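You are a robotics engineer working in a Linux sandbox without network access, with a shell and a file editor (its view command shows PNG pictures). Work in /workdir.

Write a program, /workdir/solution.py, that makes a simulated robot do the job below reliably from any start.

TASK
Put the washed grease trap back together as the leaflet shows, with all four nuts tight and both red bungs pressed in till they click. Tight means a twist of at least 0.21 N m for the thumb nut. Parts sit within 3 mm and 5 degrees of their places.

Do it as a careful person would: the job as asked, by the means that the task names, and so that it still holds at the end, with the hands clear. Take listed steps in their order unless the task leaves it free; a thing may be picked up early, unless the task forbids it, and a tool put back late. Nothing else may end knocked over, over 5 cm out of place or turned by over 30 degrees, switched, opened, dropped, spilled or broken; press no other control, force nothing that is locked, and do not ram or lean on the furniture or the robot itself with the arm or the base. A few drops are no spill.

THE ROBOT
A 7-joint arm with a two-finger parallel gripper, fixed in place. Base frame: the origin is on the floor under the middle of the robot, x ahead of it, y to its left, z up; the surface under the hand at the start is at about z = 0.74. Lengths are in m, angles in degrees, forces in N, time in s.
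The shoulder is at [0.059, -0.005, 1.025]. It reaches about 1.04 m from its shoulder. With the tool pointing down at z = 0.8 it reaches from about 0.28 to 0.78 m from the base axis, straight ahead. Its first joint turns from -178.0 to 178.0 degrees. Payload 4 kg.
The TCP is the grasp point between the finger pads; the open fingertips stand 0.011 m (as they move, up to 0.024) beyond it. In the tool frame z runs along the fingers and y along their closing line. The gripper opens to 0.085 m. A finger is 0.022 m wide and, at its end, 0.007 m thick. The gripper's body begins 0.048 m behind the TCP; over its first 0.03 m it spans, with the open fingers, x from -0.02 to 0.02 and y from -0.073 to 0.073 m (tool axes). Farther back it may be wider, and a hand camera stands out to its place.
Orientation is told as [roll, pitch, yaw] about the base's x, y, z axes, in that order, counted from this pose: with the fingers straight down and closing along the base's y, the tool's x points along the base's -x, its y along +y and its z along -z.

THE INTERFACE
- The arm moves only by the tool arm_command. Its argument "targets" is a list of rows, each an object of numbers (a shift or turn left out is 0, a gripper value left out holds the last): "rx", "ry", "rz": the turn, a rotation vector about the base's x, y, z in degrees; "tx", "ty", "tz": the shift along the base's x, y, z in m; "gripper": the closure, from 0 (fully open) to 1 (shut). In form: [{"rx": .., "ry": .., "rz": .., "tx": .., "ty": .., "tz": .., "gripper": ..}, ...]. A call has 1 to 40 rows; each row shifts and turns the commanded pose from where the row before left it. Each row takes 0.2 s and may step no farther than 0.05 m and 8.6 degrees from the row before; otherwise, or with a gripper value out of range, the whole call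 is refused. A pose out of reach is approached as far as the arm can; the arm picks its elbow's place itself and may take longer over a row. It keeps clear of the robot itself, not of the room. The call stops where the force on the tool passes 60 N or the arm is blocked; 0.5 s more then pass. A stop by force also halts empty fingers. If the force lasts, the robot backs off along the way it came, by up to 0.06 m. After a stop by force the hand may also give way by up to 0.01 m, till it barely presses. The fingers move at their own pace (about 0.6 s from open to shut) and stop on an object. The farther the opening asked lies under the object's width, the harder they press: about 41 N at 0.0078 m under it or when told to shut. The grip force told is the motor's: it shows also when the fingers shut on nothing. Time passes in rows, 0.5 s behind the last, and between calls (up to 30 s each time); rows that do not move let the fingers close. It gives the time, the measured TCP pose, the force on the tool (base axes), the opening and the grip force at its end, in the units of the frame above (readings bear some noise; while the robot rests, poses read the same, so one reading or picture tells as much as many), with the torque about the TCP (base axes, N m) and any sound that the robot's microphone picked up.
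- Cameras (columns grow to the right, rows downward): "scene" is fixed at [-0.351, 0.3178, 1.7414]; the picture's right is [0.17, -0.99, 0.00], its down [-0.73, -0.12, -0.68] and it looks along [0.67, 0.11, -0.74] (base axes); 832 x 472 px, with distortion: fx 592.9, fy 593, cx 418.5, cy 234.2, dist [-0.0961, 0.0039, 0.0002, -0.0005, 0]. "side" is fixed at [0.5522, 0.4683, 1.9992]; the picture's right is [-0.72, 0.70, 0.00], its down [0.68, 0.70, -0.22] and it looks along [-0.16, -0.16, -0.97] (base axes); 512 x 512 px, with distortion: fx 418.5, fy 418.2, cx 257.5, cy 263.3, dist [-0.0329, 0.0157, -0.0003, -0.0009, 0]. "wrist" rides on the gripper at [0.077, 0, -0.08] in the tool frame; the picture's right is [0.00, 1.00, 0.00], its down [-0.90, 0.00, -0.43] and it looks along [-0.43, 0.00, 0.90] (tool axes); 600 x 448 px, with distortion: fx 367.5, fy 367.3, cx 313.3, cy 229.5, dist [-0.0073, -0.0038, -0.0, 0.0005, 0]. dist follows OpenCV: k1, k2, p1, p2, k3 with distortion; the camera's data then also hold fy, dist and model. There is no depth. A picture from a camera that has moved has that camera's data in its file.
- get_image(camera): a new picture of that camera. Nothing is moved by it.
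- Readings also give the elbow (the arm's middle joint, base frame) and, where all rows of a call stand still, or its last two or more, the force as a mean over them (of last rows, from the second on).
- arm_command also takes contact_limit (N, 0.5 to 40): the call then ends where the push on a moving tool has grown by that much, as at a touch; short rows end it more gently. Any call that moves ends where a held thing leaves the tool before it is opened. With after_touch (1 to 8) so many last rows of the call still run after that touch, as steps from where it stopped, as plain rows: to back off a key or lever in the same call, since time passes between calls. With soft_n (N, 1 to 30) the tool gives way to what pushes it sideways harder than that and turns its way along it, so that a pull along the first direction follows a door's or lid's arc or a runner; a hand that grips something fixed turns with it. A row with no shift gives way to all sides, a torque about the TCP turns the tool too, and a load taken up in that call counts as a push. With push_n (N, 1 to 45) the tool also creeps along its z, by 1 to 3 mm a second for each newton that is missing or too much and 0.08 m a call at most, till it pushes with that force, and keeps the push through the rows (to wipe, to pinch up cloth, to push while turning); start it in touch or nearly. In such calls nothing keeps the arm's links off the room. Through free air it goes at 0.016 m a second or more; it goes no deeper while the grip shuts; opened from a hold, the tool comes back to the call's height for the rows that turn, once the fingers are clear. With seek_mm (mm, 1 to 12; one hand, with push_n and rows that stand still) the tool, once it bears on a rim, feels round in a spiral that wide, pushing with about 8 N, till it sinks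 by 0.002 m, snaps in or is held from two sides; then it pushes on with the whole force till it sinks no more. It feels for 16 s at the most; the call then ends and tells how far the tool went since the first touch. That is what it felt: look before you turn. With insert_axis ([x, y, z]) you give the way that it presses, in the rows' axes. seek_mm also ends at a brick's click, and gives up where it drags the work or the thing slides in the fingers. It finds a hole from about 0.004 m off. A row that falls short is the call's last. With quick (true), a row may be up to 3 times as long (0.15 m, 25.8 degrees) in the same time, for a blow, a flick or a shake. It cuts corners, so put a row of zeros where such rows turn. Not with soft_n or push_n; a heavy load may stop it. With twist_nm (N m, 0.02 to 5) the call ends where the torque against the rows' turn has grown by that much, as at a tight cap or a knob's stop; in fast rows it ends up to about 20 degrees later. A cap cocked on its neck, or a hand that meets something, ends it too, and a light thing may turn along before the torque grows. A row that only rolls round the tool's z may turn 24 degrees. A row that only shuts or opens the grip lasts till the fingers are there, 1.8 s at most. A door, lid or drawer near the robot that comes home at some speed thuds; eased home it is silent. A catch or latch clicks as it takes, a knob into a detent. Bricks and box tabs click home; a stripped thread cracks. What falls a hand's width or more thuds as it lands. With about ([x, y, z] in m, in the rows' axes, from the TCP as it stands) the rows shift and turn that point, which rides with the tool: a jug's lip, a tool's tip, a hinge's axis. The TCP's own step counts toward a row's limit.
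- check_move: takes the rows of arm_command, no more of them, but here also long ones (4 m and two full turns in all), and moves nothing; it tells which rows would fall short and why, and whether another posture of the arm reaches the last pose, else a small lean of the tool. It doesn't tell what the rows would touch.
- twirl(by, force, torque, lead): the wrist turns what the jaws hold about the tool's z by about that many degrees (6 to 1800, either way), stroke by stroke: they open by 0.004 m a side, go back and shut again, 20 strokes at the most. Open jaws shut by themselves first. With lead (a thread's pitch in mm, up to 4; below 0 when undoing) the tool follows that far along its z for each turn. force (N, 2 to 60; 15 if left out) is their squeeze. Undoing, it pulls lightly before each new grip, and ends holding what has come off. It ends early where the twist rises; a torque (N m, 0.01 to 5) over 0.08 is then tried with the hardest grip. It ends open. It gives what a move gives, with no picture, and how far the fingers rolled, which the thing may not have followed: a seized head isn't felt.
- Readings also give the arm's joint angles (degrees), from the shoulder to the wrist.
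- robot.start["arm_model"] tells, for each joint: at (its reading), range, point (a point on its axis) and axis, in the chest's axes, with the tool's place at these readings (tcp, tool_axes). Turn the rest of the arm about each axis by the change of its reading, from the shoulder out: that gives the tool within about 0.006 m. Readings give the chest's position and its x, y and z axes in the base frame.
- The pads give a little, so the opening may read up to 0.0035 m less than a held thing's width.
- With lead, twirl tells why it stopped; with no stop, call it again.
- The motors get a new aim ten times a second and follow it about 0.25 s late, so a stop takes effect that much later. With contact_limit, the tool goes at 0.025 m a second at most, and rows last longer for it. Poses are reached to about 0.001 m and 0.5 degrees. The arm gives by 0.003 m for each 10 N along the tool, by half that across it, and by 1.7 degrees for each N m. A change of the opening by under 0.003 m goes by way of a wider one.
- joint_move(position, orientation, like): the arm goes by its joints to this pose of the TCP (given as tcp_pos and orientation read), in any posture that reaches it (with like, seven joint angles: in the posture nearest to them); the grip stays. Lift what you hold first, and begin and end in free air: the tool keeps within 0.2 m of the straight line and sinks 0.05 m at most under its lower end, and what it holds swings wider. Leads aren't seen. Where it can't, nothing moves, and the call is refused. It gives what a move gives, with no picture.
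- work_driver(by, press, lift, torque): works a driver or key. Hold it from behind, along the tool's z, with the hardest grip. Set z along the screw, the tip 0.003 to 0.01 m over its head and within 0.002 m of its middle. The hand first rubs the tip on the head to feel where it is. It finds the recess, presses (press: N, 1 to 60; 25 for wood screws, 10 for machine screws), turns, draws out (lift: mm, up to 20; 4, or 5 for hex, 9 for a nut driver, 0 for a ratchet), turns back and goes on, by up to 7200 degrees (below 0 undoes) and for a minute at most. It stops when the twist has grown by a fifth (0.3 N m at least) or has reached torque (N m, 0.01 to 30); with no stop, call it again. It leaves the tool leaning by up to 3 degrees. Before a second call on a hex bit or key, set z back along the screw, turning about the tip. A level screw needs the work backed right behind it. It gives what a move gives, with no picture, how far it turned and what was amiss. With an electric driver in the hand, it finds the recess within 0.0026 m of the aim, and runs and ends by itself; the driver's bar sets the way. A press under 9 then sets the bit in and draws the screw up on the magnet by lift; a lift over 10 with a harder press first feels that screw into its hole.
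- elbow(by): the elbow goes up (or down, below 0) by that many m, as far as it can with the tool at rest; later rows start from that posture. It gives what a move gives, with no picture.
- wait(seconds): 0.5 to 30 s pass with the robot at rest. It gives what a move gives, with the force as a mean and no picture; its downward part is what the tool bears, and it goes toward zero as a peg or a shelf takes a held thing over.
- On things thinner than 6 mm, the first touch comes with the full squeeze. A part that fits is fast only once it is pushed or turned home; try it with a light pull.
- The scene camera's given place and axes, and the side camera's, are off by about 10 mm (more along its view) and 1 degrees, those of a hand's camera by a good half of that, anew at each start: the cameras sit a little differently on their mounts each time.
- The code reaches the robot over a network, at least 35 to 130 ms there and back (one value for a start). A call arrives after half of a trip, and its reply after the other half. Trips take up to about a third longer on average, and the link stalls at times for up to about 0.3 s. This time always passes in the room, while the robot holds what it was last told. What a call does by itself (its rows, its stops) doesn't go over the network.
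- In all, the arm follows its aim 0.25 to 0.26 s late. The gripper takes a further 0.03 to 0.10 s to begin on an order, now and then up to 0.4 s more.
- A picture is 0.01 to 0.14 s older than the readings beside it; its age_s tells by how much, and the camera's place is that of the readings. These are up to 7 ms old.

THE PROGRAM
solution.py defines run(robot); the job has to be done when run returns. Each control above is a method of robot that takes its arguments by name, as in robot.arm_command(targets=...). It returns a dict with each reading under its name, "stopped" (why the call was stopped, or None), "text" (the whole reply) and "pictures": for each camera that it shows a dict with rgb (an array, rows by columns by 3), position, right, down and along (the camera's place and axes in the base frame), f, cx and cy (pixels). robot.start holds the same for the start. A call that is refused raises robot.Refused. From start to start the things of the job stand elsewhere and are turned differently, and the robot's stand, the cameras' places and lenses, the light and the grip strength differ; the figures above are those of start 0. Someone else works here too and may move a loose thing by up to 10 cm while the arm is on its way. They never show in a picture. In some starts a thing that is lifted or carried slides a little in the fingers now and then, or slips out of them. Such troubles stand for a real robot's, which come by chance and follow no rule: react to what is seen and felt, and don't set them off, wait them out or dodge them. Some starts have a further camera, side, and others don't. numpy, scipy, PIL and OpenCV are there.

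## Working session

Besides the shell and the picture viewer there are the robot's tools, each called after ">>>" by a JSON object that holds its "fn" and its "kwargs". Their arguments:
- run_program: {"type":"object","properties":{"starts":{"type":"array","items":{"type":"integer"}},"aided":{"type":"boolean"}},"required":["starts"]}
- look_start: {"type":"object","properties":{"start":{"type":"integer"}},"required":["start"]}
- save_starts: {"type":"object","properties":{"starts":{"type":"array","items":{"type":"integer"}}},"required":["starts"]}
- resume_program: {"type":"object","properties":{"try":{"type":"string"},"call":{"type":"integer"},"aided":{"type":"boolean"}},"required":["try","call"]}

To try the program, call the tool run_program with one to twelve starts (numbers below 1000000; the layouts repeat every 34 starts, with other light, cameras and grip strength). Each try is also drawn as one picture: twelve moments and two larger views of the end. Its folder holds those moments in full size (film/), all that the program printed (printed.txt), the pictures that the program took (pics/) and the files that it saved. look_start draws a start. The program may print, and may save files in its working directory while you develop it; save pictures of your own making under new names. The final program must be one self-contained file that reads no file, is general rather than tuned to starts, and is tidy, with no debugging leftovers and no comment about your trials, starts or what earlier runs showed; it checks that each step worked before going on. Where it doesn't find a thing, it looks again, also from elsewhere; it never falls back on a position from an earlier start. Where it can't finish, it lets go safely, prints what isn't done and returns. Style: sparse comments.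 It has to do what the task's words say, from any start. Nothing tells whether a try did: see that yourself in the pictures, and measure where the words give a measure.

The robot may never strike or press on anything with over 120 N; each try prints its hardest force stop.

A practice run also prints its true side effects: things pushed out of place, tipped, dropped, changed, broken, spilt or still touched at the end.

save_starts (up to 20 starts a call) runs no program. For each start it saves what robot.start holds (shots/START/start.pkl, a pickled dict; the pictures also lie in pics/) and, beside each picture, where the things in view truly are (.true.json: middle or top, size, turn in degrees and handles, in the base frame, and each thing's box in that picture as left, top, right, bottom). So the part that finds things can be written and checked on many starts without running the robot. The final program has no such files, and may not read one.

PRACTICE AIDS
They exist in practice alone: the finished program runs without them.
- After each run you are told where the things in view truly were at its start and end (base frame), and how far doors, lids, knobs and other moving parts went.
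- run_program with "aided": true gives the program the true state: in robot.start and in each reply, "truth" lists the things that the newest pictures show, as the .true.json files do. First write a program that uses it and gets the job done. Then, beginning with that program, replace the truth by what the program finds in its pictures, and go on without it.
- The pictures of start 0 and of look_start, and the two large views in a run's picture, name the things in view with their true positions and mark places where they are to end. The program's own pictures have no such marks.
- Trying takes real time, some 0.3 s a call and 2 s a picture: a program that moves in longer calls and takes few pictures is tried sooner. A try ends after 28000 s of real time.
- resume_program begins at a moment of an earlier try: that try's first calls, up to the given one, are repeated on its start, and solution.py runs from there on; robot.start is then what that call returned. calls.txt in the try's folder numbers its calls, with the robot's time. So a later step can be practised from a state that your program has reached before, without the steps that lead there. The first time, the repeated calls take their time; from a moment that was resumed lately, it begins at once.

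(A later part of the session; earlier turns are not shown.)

>>> {"fn": "run_program", "kwargs": {"starts": [136,137,138,139,140,141,142,143,144,145,146,147], "aided": false}}

```text
start 136: the program ran to its end; ended at 1645 s after 705 calls; force stops 0; side effects: none; picture: runs/041_start136/film.png
truly, at the start (base frame, m): grease trap tank middle [0.516, 0.389, 0.808], turned 129.0 degrees; strainer basket middle [0.585, 0.015, 0.794], turned 135.0 degrees; slotted black baffle middle [0.685, 0.145, 0.795], turned 45.0 degrees; blue weir baffle middle [0.652, 0.112, 0.795], turned 45.0 degrees; orange outlet baffle middle [0.719, 0.179, 0.795], turned 45.0 degrees; enzyme cartridge middle [0.518, 0.058, 0.788], turned -142.0 degrees; white standpipe middle [0.492, -0.056, 0.773], turned 73.0 degrees; grey trap bell middle [0.718, -0.169, 0.773], turned 116.0 degrees; grease trap lid middle [0.215, 0.685, 0.777], turned 140.0 degrees; nylon collar middle [0.44, 0.289, 0.744], turned 118.0 degrees; nylon collar middle [0.463, 0.206, 0.744], turned -54.0 degrees; nylon collar middle [0.448, 0.167, 0.748], turned -90.0 degrees; nylon collar middle [0.409, 0.03, 0.744], turned 65.0 degrees; thumb nut middle [0.199, 0.351, 0.747], turned 134.0 degrees; thumb nut middle [0.435, 0.097, 0.751], turned 171.0 degrees; thumb nut middle [0.318, 0.135, 0.747], turned -3.0 degrees
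truly, at the end (base frame, m): grease trap tank middle [0.516, 0.389, 0.808], turned 129.0 degrees; strainer basket middle [0.574, 0.321, 0.797], turned 129.0 degrees; slotted black baffle middle [0.546, 0.354, 0.798], turned 129.0 degrees; blue weir baffle middle [0.515, 0.393, 0.798], turned 129.0 degrees; orange outlet baffle middle [0.485, 0.429, 0.798], turned 129.0 degrees; enzyme cartridge middle [0.53, 0.372, 0.791], turned -118.0 degrees; white standpipe middle [0.46, 0.459, 0.78], turned 176.0 degrees; grey trap bell middle [0.46, 0.459, 0.812], turned -179.0 degrees; grease trap lid middle [0.516, 0.39, 0.878], turned 129.0 degrees; nylon collar middle [0.383, 0.465, 0.864], turned -138.0 degrees; nylon collar middle [0.469, 0.535, 0.864], turned -133.0 degrees; nylon collar middle [0.564, 0.243, 0.864], turned -97.0 degrees; nylon collar middle [0.649, 0.313, 0.864], turned 59.0 degrees; thumb nut middle [0.649, 0.313, 0.876], turned -41.0 degrees; thumb nut middle [0.564, 0.244, 0.876], turned -135.0 degrees; thumb nut middle [0.469, 0.535, 0.876], turned 150.0 degrees
The grease trap is back together.

start 137: the program ran to its end; ended at 1582 s after 724 calls; force stops 0; side effects: none; picture: runs/041_start137/film.png
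truly, at the start (base frame, m): grease trap tank middle [0.562, 0.001, 0.808], turned 67.0 degrees; strainer basket middle [0.415, -0.298, 0.794], turned -4.0 degrees; slotted black baffle middle [0.545, -0.303, 0.795], turned -4.0 degrees; blue weir baffle middle [0.498, -0.3, 0.795], turned -4.0 degrees; orange outlet baffle middle [0.593, -0.306, 0.795], turned -4.0 degrees; enzyme cartridge middle [0.473, -0.535, 0.784], turned 94.0 degrees; white standpipe middle [0.415, -0.43, 0.777], turned 71.0 degrees; grey trap bell middle [0.322, -0.321, 0.777], turned -60.0 degrees; grease trap lid middle [0.619, 0.363, 0.777], turned -166.0 degrees; nylon collar middle [0.379, -0.064, 0.748], turned -38.0 degrees; nylon collar middle [0.307, -0.113, 0.748], turned 52.0 degrees; nylon collar middle [0.332, 0.08, 0.748], turned 165.0 degrees; nylon collar middle [0.372, -0.014, 0.748], turned -127.0 degrees; thumb nut middle [0.271, -0.042, 0.747], turned 150.0 degrees; thumb nut middle [0.325, 0.038, 0.751], turned 13.0 degrees; thumb nut middle [0.282, 0.22, 0.747], turned -47.0 degrees
truly, at the end (base frame, m): grease trap tank middle [0.562, 0.001, 0.808], turned 67.0 degrees; strainer basket middle [0.527, -0.081, 0.797], turned 67.0 degrees; slotted black baffle middle [0.543, -0.041, 0.798], turned 67.0 degrees; blue weir baffle middle [0.564, 0.004, 0.798], turned 67.0 degrees; orange outlet baffle middle [0.582, 0.047, 0.798], turned -113.0 degrees; enzyme cartridge middle [0.553, -0.019, 0.791], turned 91.0 degrees; white standpipe middle [0.597, 0.083, 0.78], turned -172.0 degrees; grey trap bell middle [0.597, 0.083, 0.812], turned 57.0 degrees; grease trap lid middle [0.562, 0.002, 0.878], turned -113.0 degrees; nylon collar middle [0.668, 0.112, 0.864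], turned -151.0 degrees; nylon collar middle [0.567, 0.154, 0.864], turned -92.0 degrees; nylon collar middle [0.456, -0.109, 0.864], turned 132.0 degrees; nylon collar middle [0.557, -0.152, 0.864], turned -149.0 degrees; thumb nut middle [0.668, 0.111, 0.876], turned -33.0 degrees; thumb nut middle [0.556, -0.152, 0.876], turned -114.0 degrees; thumb nut middle [0.567, 0.154, 0.876], turned 129.0 degrees
The grease trap is back together.

start 138: the program ran to its end; ended at 2322 s after 1284 calls; force stops 0; side effects: none; picture: runs/041_start138/film.png
truly, at the start (base frame, m): grease trap tank middle [0.498, 0.511, 0.808], turned 152.0 degrees; strainer basket middle [0.607, 0.078, 0.794], turned -43.0 degrees; slotted black baffle middle [0.65, 0.251, 0.795], turned 45.0 degrees; blue weir baffle middle [0.617, 0.218, 0.795], turned 45.0 degrees; orange outlet baffle middle [0.684, 0.285, 0.795], turned 45.0 degrees; enzyme cartridge middle [0.727, 0.384, 0.784], turned 109.0 degrees; white standpipe middle [0.482, 0.1, 0.777], turned -96.0 degrees; grey trap bell middle [0.895, 0.239, 0.773], turned -133.0 degrees; grease trap lid middle [0.177, 0.774, 0.777], turned -178.0 degrees; nylon collar middle [0.238, 0.441, 0.748], turned -31.0 degrees; nylon collar middle [0.375, 0.153, 0.744], turned -99.0 degrees; nylon collar middle [0.134, 0.397, 0.744], turned -62.0 degrees; nylon collar middle [0.197, 0.322, 0.744], turned 57.0 degrees; thumb nut middle [0.297, 0.36, 0.751], turned -112.0 degrees; thumb nut middle [0.331, 0.414, 0.751], turned 126.0 degrees; thumb nut middle [0.41, 0.335, 0.751], turned 20.0 degrees
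truly, at the end (base frame, m): grease trap tank middle [0.497, 0.51, 0.808], turned 152.0 degrees; strainer basket middle [0.576, 0.47, 0.797], turned -28.0 degrees; slotted black baffle middle [0.537, 0.488, 0.798], turned 151.0 degrees; blue weir baffle middle [0.493, 0.511, 0.798], turned 152.0 degrees; orange outlet baffle middle [0.453, 0.535, 0.798], turned 152.0 degrees; enzyme cartridge middle [0.515, 0.5, 0.791], turned 116.0 degrees; white standpipe middle [0.419, 0.553, 0.78], turned -135.0 degrees; grey trap bell middle [0.419, 0.554, 0.812], turned -57.0 degrees; grease trap lid middle [0.497, 0.51, 0.878], turned 152.0 degrees; nylon collar middle [0.597, 0.393, 0.864], turned -34.0 degrees; nylon collar middle [0.345, 0.53, 0.864], turned -73.0 degrees; nylon collar middle [0.649, 0.49, 0.864], turned -155.0 degrees; nylon collar middle [0.397, 0.627, 0.864], turned 146.0 degrees; thumb nut middle [0.649, 0.491, 0.876], turned 167.0 degrees; thumb nut middle [0.597, 0.394, 0.876], turned -65.0 degrees; thumb nut middle [0.397, 0.627, 0.876], turned -125.0 degrees
The grease trap is back together.

start 139: the program ran to its end; ended at 1990 s after 919 calls; force stops 0; side effects: none; picture: runs/041_start139/film.png
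truly, at the start (base frame, m): grease trap tank middle [0.474, 0.476, 0.808], turned -28.0 degrees; strainer basket middle [0.571, 0.053, 0.794], turned 89.0 degrees; slotted black baffle middle [0.615, 0.216, 0.795], turned 45.0 degrees; blue weir baffle middle [0.581, 0.182, 0.795], turned 45.0 degrees; orange outlet baffle middle [0.649, 0.25, 0.795], turned 45.0 degrees; enzyme cartridge middle [0.81, 0.225, 0.784], turned 169.0 degrees; white standpipe middle [0.435, 0.077, 0.777], turned 154.0 degrees; grey trap bell middle [0.734, -0.009, 0.773], turned 36.0 degrees; grease trap lid middle [0.065, 0.677, 0.776], turned 129.0 degrees; nylon collar middle [0.326, 0.113, 0.744], turned 82.0 degrees; nylon collar middle [0.109, 0.327, 0.744], turned 115.0 degrees; nylon collar middle [0.252, 0.439, 0.744], turned 150.0 degrees; nylon collar middle [0.156, 0.384, 0.748], turned 81.0 degrees; thumb nut middle [0.244, 0.204, 0.747], turned 106.0 degrees; thumb nut middle [0.269, 0.298, 0.751], turned -175.0 degrees; thumb nut middle [0.343, 0.258, 0.751], turned -45.0 degrees
truly, at the end (base frame, m): grease trap tank middle [0.474, 0.476, 0.808], turned -28.0 degrees; strainer basket middle [0.396, 0.518, 0.797], turned 152.0 degrees; slotted black baffle middle [0.435, 0.499, 0.798], turned 152.0 degrees; blue weir baffle middle [0.478, 0.475, 0.798], turned 152.0 degrees; orange outlet baffle middle [0.519, 0.453, 0.798], turned 152.0 degrees; enzyme cartridge middle [0.455, 0.486, 0.791], turned -177.0 degrees; white standpipe middle [0.553, 0.434, 0.78], turned 111.0 degrees; grey trap bell middle [0.554, 0.434, 0.812], turned 53.0 degrees; grease trap lid middle [0.474, 0.477, 0.878], turned 152.0 degrees; nylon collar middle [0.574, 0.361, 0.864], turned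 79.0 degrees; nylon collar middle [0.374, 0.592, 0.864], turned 122.0 degrees; nylon collar middle [0.322, 0.495, 0.864], turned 146.0 degrees; nylon collar middle [0.626, 0.458, 0.864], turned 166.0 degrees; thumb nut middle [0.374, 0.592, 0.876], turned -91.0 degrees; thumb nut middle [0.322, 0.495, 0.876], turned 119.0 degrees; thumb nut middle [0.574, 0.36, 0.876], turned 155.0 degrees
The grease trap is back together.

start 140: the program ran to its end; ended at 1834 s after 863 calls; force stops 0; side effects: none; picture: runs/041_start140/film.png
truly, at the start (base frame, m): grease trap tank middle [0.444, 0.492, 0.808], turned 72.0 degrees; strainer basket middle [0.489, 0.157, 0.794], turned 45.0 degrees; slotted black baffle middle [0.579, 0.251, 0.795], turned 45.0 degrees; blue weir baffle middle [0.546, 0.218, 0.795], turned 45.0 degrees; orange outlet baffle middle [0.613, 0.285, 0.795], turned 45.0 degrees; enzyme cartridge middle [0.702, 0.173, 0.788], turned 8.0 degrees; white standpipe middle [0.723, 0.093, 0.773], turned 92.0 degrees; grey trap bell middle [0.47, 0.054, 0.777], turned 130.0 degrees; grease trap lid middle [0.141, 0.703, 0.777], turned -14.0 degrees; nylon collar middle [0.212, 0.393, 0.748], turned -117.0 degrees; nylon collar middle [0.212, 0.499, 0.744], turned -44.0 degrees; nylon collar middle [0.182, 0.346, 0.748], turned -127.0 degrees; nylon collar middle [0.416, 0.017, 0.744], turned -50.0 degrees; thumb nut middle [0.31, 0.3, 0.751], turned 150.0 degrees; thumb nut middle [0.294, 0.151, 0.747], turned -60.0 degrees; thumb nut middle [0.099, 0.353, 0.747], turned 146.0 degrees
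truly, at the end (base frame, m): grease trap tank middle [0.442, 0.492, 0.808], turned 72.0 degrees; strainer basket middle [0.415, 0.405, 0.797], turned 72.0 degrees; slotted black baffle middle [0.427, 0.449, 0.798], turned 72.0 degrees; blue weir baffle middle [0.443, 0.496, 0.798], turned 72.0 degrees; orange outlet baffle middle [0.458, 0.54, 0.798], turned 72.0 degrees; enzyme cartridge middle [0.435, 0.472, 0.791], turned 15.0 degrees; white standpipe middle [0.47, 0.577, 0.78], turned 177.0 degrees; grey trap bell middle [0.471, 0.578, 0.812], turned 147.0 degrees; grease trap lid middle [0.443, 0.492, 0.878], turned -108.0 degrees; nylon collar middle [0.435, 0.645, 0.864], turned 130.0 degrees; nylon collar middle [0.451, 0.339, 0.864], turned -47.0 degrees; nylon collar middle [0.346, 0.374, 0.864], turned -123.0 degrees; nylon collar middle [0.539, 0.61, 0.864], turned 103.0 degrees; thumb nut middle [0.346, 0.373, 0.876], turned -35.0 degrees; thumb nut middle [0.45, 0.339, 0.876], turned -170.0 degrees; thumb nut middle [0.435, 0.645, 0.876], turned -141.0 degrees
The grease trap is back together.

start 141: the program ran to its end; ended at 2144 s after 1071 calls; force stops 0; side effects: none; picture: runs/041_start141/film.png
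truly, at the start (base frame, m): grease trap tank middle [0.504, 0.47, 0.808], turned -44.0 degrees; strainer basket middle [0.66, 0.15, 0.794], turned -128.0 degrees; slotted black baffle middle [0.721, 0.251, 0.795], turned 45.0 degrees; blue weir baffle middle [0.687, 0.218, 0.795], turned 45.0 degrees; orange outlet baffle middle [0.755, 0.285, 0.795], turned 45.0 degrees; enzyme cartridge middle [0.842, 0.197, 0.788], turned -148.0 degrees; white standpipe middle [0.891, 0.117, 0.773], turned -86.0 degrees; grey trap bell middle [0.721, -0.02, 0.773], turned -41.0 degrees; grease trap lid middle [0.154, 0.713, 0.776], turned -31.0 degrees; nylon collar middle [0.282, 0.395, 0.748], turned 160.0 degrees; nylon collar middle [0.497, 0.289, 0.748], turned -7.0 degrees; nylon collar middle [0.25, 0.432, 0.748], turned 139.0 degrees; nylon collar middle [0.383, 0.209, 0.744], turned 172.0 degrees; thumb nut middle [0.302, 0.455, 0.751], turned -157.0 degrees; thumb nut middle [0.444, 0.35, 0.751], turned -50.0 degrees; thumb nut middle [0.643, 0.508, 0.747], turned 24.0 degrees
truly, at the end (base frame, m): grease trap tank middle [0.483, 0.445, 0.808], turned -55.0 degrees; strainer basket middle [0.431, 0.52, 0.797], turned -55.0 degrees; slotted black baffle middle [0.457, 0.483, 0.798], turned 125.0 degrees; blue weir baffle middle [0.486, 0.442, 0.798], turned 125.0 degrees; orange outlet baffle middle [0.511, 0.404, 0.798], turned 125.0 degrees; enzyme cartridge middle [0.47, 0.462, 0.791], turned -158.0 degrees; white standpipe middle [0.535, 0.371, 0.78], turned -165.0 degrees; grey trap bell middle [0.534, 0.372, 0.812], turned -71.0 degrees; grease trap lid middle [0.483, 0.445, 0.878], turned -55.0 degrees; nylon collar middle [0.446, 0.593, 0.864], turned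 159.0 degrees; nylon collar middle [0.52, 0.297, 0.864], turned 93.0 degrees; nylon collar middle [0.61, 0.359, 0.864], turned 131.0 degrees; nylon collar middle [0.356, 0.531, 0.864], turned 162.0 degrees; thumb nut middle [0.61, 0.359, 0.876], turned 22.0 degrees; thumb nut middle [0.446, 0.593, 0.876], turned 178.0 degrees; thumb nut middle [0.52, 0.296, 0.876], turned -136.0 degrees
The grease trap is back together.

start 142: the program ran to its end; ended at 1896 s after 781 calls; force stops 0; side effects: none; picture: runs/041_start142/film.png
truly, at the start (base frame, m): grease trap tank middle [0.41, 0.542, 0.808], turned -50.0 degrees; strainer basket middle [0.589, 0.194, 0.794], turned -44.0 degrees; slotted black baffle middle [0.615, 0.357, 0.795], turned 45.0 degrees; blue weir baffle middle [0.581, 0.324, 0.795], turned 45.0 degrees; orange outlet baffle middle [0.649, 0.391, 0.795], turned 45.0 degrees; enzyme cartridge middle [0.464, 0.243, 0.788], turned -164.0 degrees; white standpipe middle [0.834, 0.404, 0.773], turned 100.0 degrees; grey trap bell middle [0.681, 0.129, 0.773], turned -68.0 degrees; grease trap lid middle [0.075, 0.835, 0.777], turned -28.0 degrees; nylon collar middle [0.149, 0.445, 0.744], turned -46.0 degrees; nylon collar middle [0.282, 0.318, 0.744], turned -71.0 degrees; nylon collar middle [0.169, 0.493, 0.748], turned 35.0 degrees; nylon collar middle [0.381, 0.382, 0.748], turned 33.0 degrees; thumb nut middle [0.301, 0.455, 0.751], turned 110.0 degrees; thumb nut middle [0.197, 0.385, 0.747], turned -78.0 degrees; thumb nut middle [0.081, 0.505, 0.747], turned -25.0 degrees
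truly, at the end (base frame, m): grease trap tank middle [0.41, 0.542, 0.808], turned -50.0 degrees; strainer basket middle [0.352, 0.611, 0.797], turned -50.0 degrees; slotted black baffle middle [0.38, 0.577, 0.798], turned 130.0 degrees; blue weir baffle middle [0.414, 0.539, 0.798], turned 130.0 degrees; orange outlet baffle middle [0.442, 0.503, 0.798], turned 130.0 degrees; enzyme cartridge middle [0.397, 0.558, 0.791], turned -159.0 degrees; white standpipe middle [0.468, 0.472, 0.78], turned 24.0 degrees; grey trap bell middle [0.468, 0.473, 0.812], turned -94.0 degrees; grease trap lid middle [0.412, 0.542, 0.878], turned -50.0 degrees; nylon collar middle [0.362, 0.687, 0.864], turned -162.0 degrees; nylon collar middle [0.459, 0.397, 0.864], turned -56.0 degrees; nylon collar middle [0.278, 0.617, 0.864], turned 40.0 degrees; nylon collar middle [0.544, 0.466, 0.864], turned -42.0 degrees; thumb nut middle [0.362, 0.687, 0.876], turned 51.0 degrees; thumb nut middle [0.544, 0.466, 0.876], turned -177.0 degrees; thumb nut middle [0.277, 0.617, 0.876], turned 159.0 degrees
The grease trap is back together.

start 143: the program ran to its end; ended at 1935 s after 1033 calls; force stops 0; side effects: none; picture: runs/041_start143/film.png
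truly, at the start (base frame, m): grease trap tank middle [0.503, 0.442, 0.808], turned -37.0 degrees; strainer basket middle [0.569, 0.12, 0.794], turned 50.0 degrees; slotted black baffle middle [0.693, 0.23, 0.795], turned 45.0 degrees; blue weir baffle middle [0.66, 0.197, 0.795], turned 45.0 degrees; orange outlet baffle middle [0.727, 0.264, 0.795], turned 45.0 degrees; enzyme cartridge middle [0.869, 0.067, 0.784], turned 14.0 degrees; white standpipe middle [0.663, -0.1, 0.773], turned 111.0 degrees; grey trap bell middle [0.675, 0.03, 0.777], turned -92.0 degrees; grease trap lid middle [0.205, 0.703, 0.777], turned -72.0 degrees; nylon collar middle [0.392, 0.24, 0.748], turned -118.0 degrees; nylon collar middle [0.337, 0.36, 0.748], turned 18.0 degrees; nylon collar middle [0.304, 0.207, 0.744], turned -19.0 degrees; nylon collar middle [0.174, 0.395, 0.744], turned 139.0 degrees; thumb nut middle [0.366, 0.328, 0.751], turned -112.0 degrees; thumb nut middle [0.409, 0.162, 0.751], turned -138.0 degrees; thumb nut middle [0.414, 0.277, 0.751], turned 148.0 degrees
truly, at the end (base frame, m): grease trap tank middle [0.503, 0.441, 0.808], turned -37.0 degrees; strainer basket middle [0.432, 0.496, 0.797], turned 143.0 degrees; slotted black baffle middle [0.467, 0.469, 0.798], turned 142.0 degrees; blue weir baffle middle [0.507, 0.439, 0.798], turned 142.0 degrees; orange outlet baffle middle [0.543, 0.411, 0.798], turned 142.0 degrees; enzyme cartridge middle [0.486, 0.454, 0.791], turned 31.0 degrees; white standpipe middle [0.575, 0.387, 0.78], turned 78.0 degrees; grey trap bell middle [0.575, 0.387, 0.812], turned -135.0 degrees; grease trap lid middle [0.503, 0.442, 0.878], turned -37.0 degrees; nylon collar middle [0.356, 0.485, 0.864], turned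 -120.0 degrees; nylon collar middle [0.649, 0.397, 0.864], turned 24.0 degrees; nylon collar middle [0.583, 0.31, 0.864], turned -24.0 degrees; nylon collar middle [0.423, 0.571, 0.864], turned 105.0 degrees; thumb nut middle [0.583, 0.31, 0.876], turned 55.0 degrees; thumb nut middle [0.423, 0.571, 0.876], turned 127.0 degrees; thumb nut middle [0.356, 0.484, 0.876], turned 56.0 degrees
The grease trap is back together.

start 144: the program ran to its end; ended at 1655 s after 719 calls; force stops 0; side effects: none; picture: runs/041_start144/film.png
truly, at the start (base frame, m): grease trap tank middle [0.699, -0.037, 0.808], turned -103.0 degrees; strainer basket middle [0.557, -0.335, 0.794], turned 0.0 degrees; slotted black baffle middle [0.687, -0.332, 0.795], turned 0.0 degrees; blue weir baffle middle [0.64, -0.332, 0.795], turned 0.0 degrees; orange outlet baffle middle [0.735, -0.332, 0.795], turned 0.0 degrees; enzyme cartridge middle [0.557, -0.456, 0.788], turned -144.0 degrees; white standpipe middle [0.487, -0.354, 0.777], turned -125.0 degrees; grey trap bell middle [0.677, -0.546, 0.773], turned 83.0 degrees; grease trap lid middle [0.627, 0.4, 0.776], turned -20.0 degrees; nylon collar middle [0.407, -0.071, 0.744], turned 41.0 degrees; nylon collar middle [0.458, -0.11, 0.748], turned 28.0 degrees; nylon collar middle [0.534, 0.057, 0.748], turned 76.0 degrees; nylon collar middle [0.398, -0.277, 0.744], turned 28.0 degrees; thumb nut middle [0.526, 0.013, 0.751], turned -90.0 degrees; thumb nut middle [0.526, -0.047, 0.751], turned -90.0 degrees; thumb nut middle [0.41, -0.117, 0.747], turned -156.0 degrees
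truly, at the end (base frame, m): grease trap tank middle [0.699, -0.037, 0.808], turned -103.0 degrees; strainer basket middle [0.718, 0.051, 0.797], turned 77.0 degrees; slotted black baffle middle [0.71, 0.009, 0.798], turned 77.0 degrees; blue weir baffle middle [0.698, -0.041, 0.798], turned 77.0 degrees; orange outlet baffle middle [0.688, -0.086, 0.798], turned 77.0 degrees; white standpipe middle [0.68, -0.125, 0.78], turned -47.0 degrees; grey trap bell middle [0.68, -0.125, 0.812], turned 80.0 degrees; grease trap lid middle [0.7, -0.037, 0.878], turned 77.0 degrees; nylon collar middle [0.613, -0.164, 0.864], turned 39.0 degrees; nylon collar middle [0.784, 0.09, 0.864], turned 35.0 degrees; nylon collar middle [0.722, -0.188, 0.864], turned 72.0 degrees; nylon collar middle [0.676, 0.115, 0.864], turned 35.0 degrees; thumb nut middle [0.721, -0.188, 0.876], turned 122.0 degrees; thumb nut middle [0.784, 0.091, 0.876], turned 139.0 degrees; thumb nut middle [0.677, 0.115, 0.876], turned 110.0 degrees; thumb nut middle [0.614, -0.164, 0.876], turned 134.0 degrees
The grease trap is back together.

start 145: the program ran to its end; ended at 1453 s after 718 calls; force stops 0; side effects: none; picture: runs/041_start145/film.png
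truly, at the start (base frame, m): grease trap tank middle [0.487, 0.419, 0.808], turned -50.0 degrees; strainer basket middle [0.577, 0.12, 0.794], turned -38.0 degrees; slotted black baffle middle [0.691, 0.224, 0.795], turned 45.0 degrees; blue weir baffle middle [0.658, 0.19, 0.795], turned 45.0 degrees; orange outlet baffle middle [0.725, 0.258, 0.795], turned 45.0 degrees; enzyme cartridge middle [0.796, -0.001, 0.784], turned -132.0 degrees; white standpipe middle [0.895, 0.114, 0.773], turned -172.0 degrees; grey trap bell middle [0.637, -0.009, 0.777], turned 45.0 degrees; grease trap lid middle [0.329, 0.755, 0.777], turned 42.0 degrees; nylon collar middle [0.222, 0.363, 0.748], turned 44.0 degrees; nylon collar middle [0.269, 0.422, 0.748], turned 7.0 degrees; nylon collar middle [0.39, 0.117, 0.744], turned -163.0 degrees; nylon collar middle [0.211, 0.293, 0.744], turned -40.0 degrees; thumb nut middle [0.311, 0.316, 0.751], turned -172.0 degrees; thumb nut middle [0.431, 0.249, 0.751], turned -22.0 degrees; thumb nut middle [0.171, 0.432, 0.747], turned -148.0 degrees
truly, at the end (base frame, m): grease trap tank middle [0.487, 0.419, 0.808], turned -50.0 degrees; strainer basket middle [0.432, 0.489, 0.797], turned -50.0 degrees; slotted black baffle middle [0.459, 0.455, 0.798], turned 130.0 degrees; blue weir baffle middle [0.489, 0.415, 0.798], turned 130.0 degrees; orange outlet baffle middle [0.519, 0.38, 0.798], turned 130.0 degrees; enzyme cartridge middle [0.473, 0.435, 0.791], turned -107.0 degrees; white standpipe middle [0.545, 0.351, 0.78], turned 133.0 degrees; grey trap bell middle [0.545, 0.351, 0.812], turned 0.0 degrees; grease trap lid middle [0.487, 0.42, 0.878], turned 130.0 degrees; nylon collar middle [0.62, 0.344, 0.864], turned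 51.0 degrees; nylon collar middle [0.536, 0.274, 0.864], turned -59.0 degrees; nylon collar middle [0.354, 0.493, 0.864], turned -159.0 degrees; nylon collar middle [0.437, 0.564, 0.864], turned -45.0 degrees; thumb nut middle [0.621, 0.344, 0.876], turned 97.0 degrees; thumb nut middle [0.536, 0.274, 0.876], turned 95.0 degrees; thumb nut middle [0.353, 0.494, 0.876], turned 86.0 degrees
The grease trap is back together.

start 146: the program ran to its end; ended at 1818 s after 891 calls; force stops 0; side effects: none; picture: runs/041_start146/film.png
truly, at the start (base frame, m): grease trap tank middle [0.44, 0.578, 0.808], turned -62.0 degrees; strainer basket middle [0.468, 0.225, 0.794], turned 26.0 degrees; slotted black baffle middle [0.579, 0.322, 0.795], turned 45.0 degrees; blue weir baffle middle [0.546, 0.288, 0.795], turned 45.0 degrees; orange outlet baffle middle [0.613, 0.356, 0.795], turned 45.0 degrees; enzyme cartridge middle [0.67, 0.465, 0.784], turned 171.0 degrees; white standpipe middle [0.387, 0.186, 0.777], turned 131.0 degrees; grey trap bell middle [0.701, 0.149, 0.773], turned -149.0 degrees; grease trap lid middle [0.078, 0.836, 0.777], turned -158.0 degrees; nylon collar middle [0.267, 0.393, 0.748], turned 137.0 degrees; nylon collar middle [0.31, 0.41, 0.748], turned 79.0 degrees; nylon collar middle [0.154, 0.485, 0.748], turned -69.0 degrees; nylon collar middle [0.275, 0.245, 0.744], turned 0.0 degrees; thumb nut middle [0.215, 0.492, 0.751], turned 38.0 degrees; thumb nut middle [0.174, 0.341, 0.747], turned -107.0 degrees; thumb nut middle [0.257, 0.46, 0.751], turned 5.0 degrees
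truly, at the end (base frame, m): grease trap tank middle [0.44, 0.578, 0.808], turned -62.0 degrees; strainer basket middle [0.399, 0.658, 0.797], turned -62.0 degrees; slotted black baffle middle [0.418, 0.618, 0.798], turned 118.0 degrees; blue weir baffle middle [0.442, 0.574, 0.798], turned 118.0 degrees; orange outlet baffle middle [0.464, 0.533, 0.798], turned 118.0 degrees; enzyme cartridge middle [0.43, 0.597, 0.791], turned 174.0 degrees; white standpipe middle [0.482, 0.499, 0.78], turned -137.0 degrees; grey trap bell middle [0.482, 0.498, 0.812], turned -178.0 degrees; grease trap lid middle [0.441, 0.578, 0.878], turned 118.0 degrees; nylon collar middle [0.421, 0.73, 0.864], turned -160.0 degrees; nylon collar middle [0.458, 0.426, 0.864], turned 72.0 degrees; nylon collar middle [0.325, 0.678, 0.864], turned -57.0 degrees; nylon collar middle [0.556, 0.477, 0.864], turned 3.0 degrees; thumb nut middle [0.556, 0.477, 0.876], turned -104.0 degrees; thumb nut middle [0.325, 0.679, 0.876], turned -124.0 degrees; thumb nut middle [0.422, 0.73, 0.876], turned -72.0 degrees
The grease trap is back together.

start 147: the program ran to its end; ended at 1107 s after 509 calls; force stops 0; side effects: none; picture: runs/041_start147/film.png
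truly, at the start (base frame, m): grease trap tank middle [0.301, -0.435, 0.808], turned -135.0 degrees; strainer basket middle [0.016, -0.56, 0.794], turned -45.0 degrees; slotted black baffle middle [0.11, -0.65, 0.795], turned -45.0 degrees; blue weir baffle middle [0.077, -0.617, 0.795], turned -45.0 degrees; orange outlet baffle middle [0.144, -0.684, 0.795], turned -45.0 degrees; enzyme cartridge middle [-0.094, -0.726, 0.784], turned -28.0 degrees; white standpipe middle [0.282, -0.632, 0.773], turned -124.0 degrees; grey trap bell middle [-0.078, -0.541, 0.777], turned -40.0 degrees; grease trap lid middle [0.656, -0.162, 0.777], turned 134.0 degrees; nylon collar middle [0.153, -0.268, 0.748], turned -35.0 degrees; nylon collar middle [0.069, -0.403, 0.748], turned -51.0 degrees; nylon collar middle [0.235, -0.132, 0.744], turned 5.0 degrees; nylon collar middle [0.129, -0.235, 0.744], turned -163.0 degrees; thumb nut middle [0.212, -0.25, 0.751], turned 145.0 degrees; thumb nut middle [0.233, -0.313, 0.751], turned -91.0 degrees; thumb nut middle [0.35, -0.551, 0.747], turned 137.0 degrees
truly, at the end (base frame, m): grease trap tank middle [0.301, -0.435, 0.808], turned -135.0 degrees; strainer basket middle [0.365, -0.374, 0.797], turned 45.0 degrees; slotted black baffle middle [0.333, -0.402, 0.798], turned 45.0 degrees; blue weir baffle middle [0.299, -0.438, 0.798], turned 45.0 degrees; orange outlet baffle middle [0.265, -0.47, 0.798], turned 45.0 degrees; enzyme cartridge middle [0.316, -0.42, 0.791], turned -9.0 degrees; white standpipe middle [0.237, -0.499, 0.78], turned 176.0 degrees; grey trap bell middle [0.237, -0.498, 0.812], turned -91.0 degrees; grease trap lid middle [0.301, -0.435, 0.878], turned 45.0 degrees; nylon collar middle [0.239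, -0.574, 0.864], turned -39.0 degrees; nylon collar middle [0.363, -0.295, 0.864], turned 8.0 degrees; nylon collar middle [0.161, -0.496, 0.864], turned 5.0 degrees; nylon collar middle [0.441, -0.372, 0.864], turned -163.0 degrees; thumb nut middle [0.363, -0.295, 0.876], turned 89.0 degrees; thumb nut middle [0.233, -0.313, 0.751], turned -91.0 degrees; thumb nut middle [0.351, -0.551, 0.747], turned 137.0 degrees
Not done (nut: there is no clear way). Still to fit: nut, nut, bung, bung.
```

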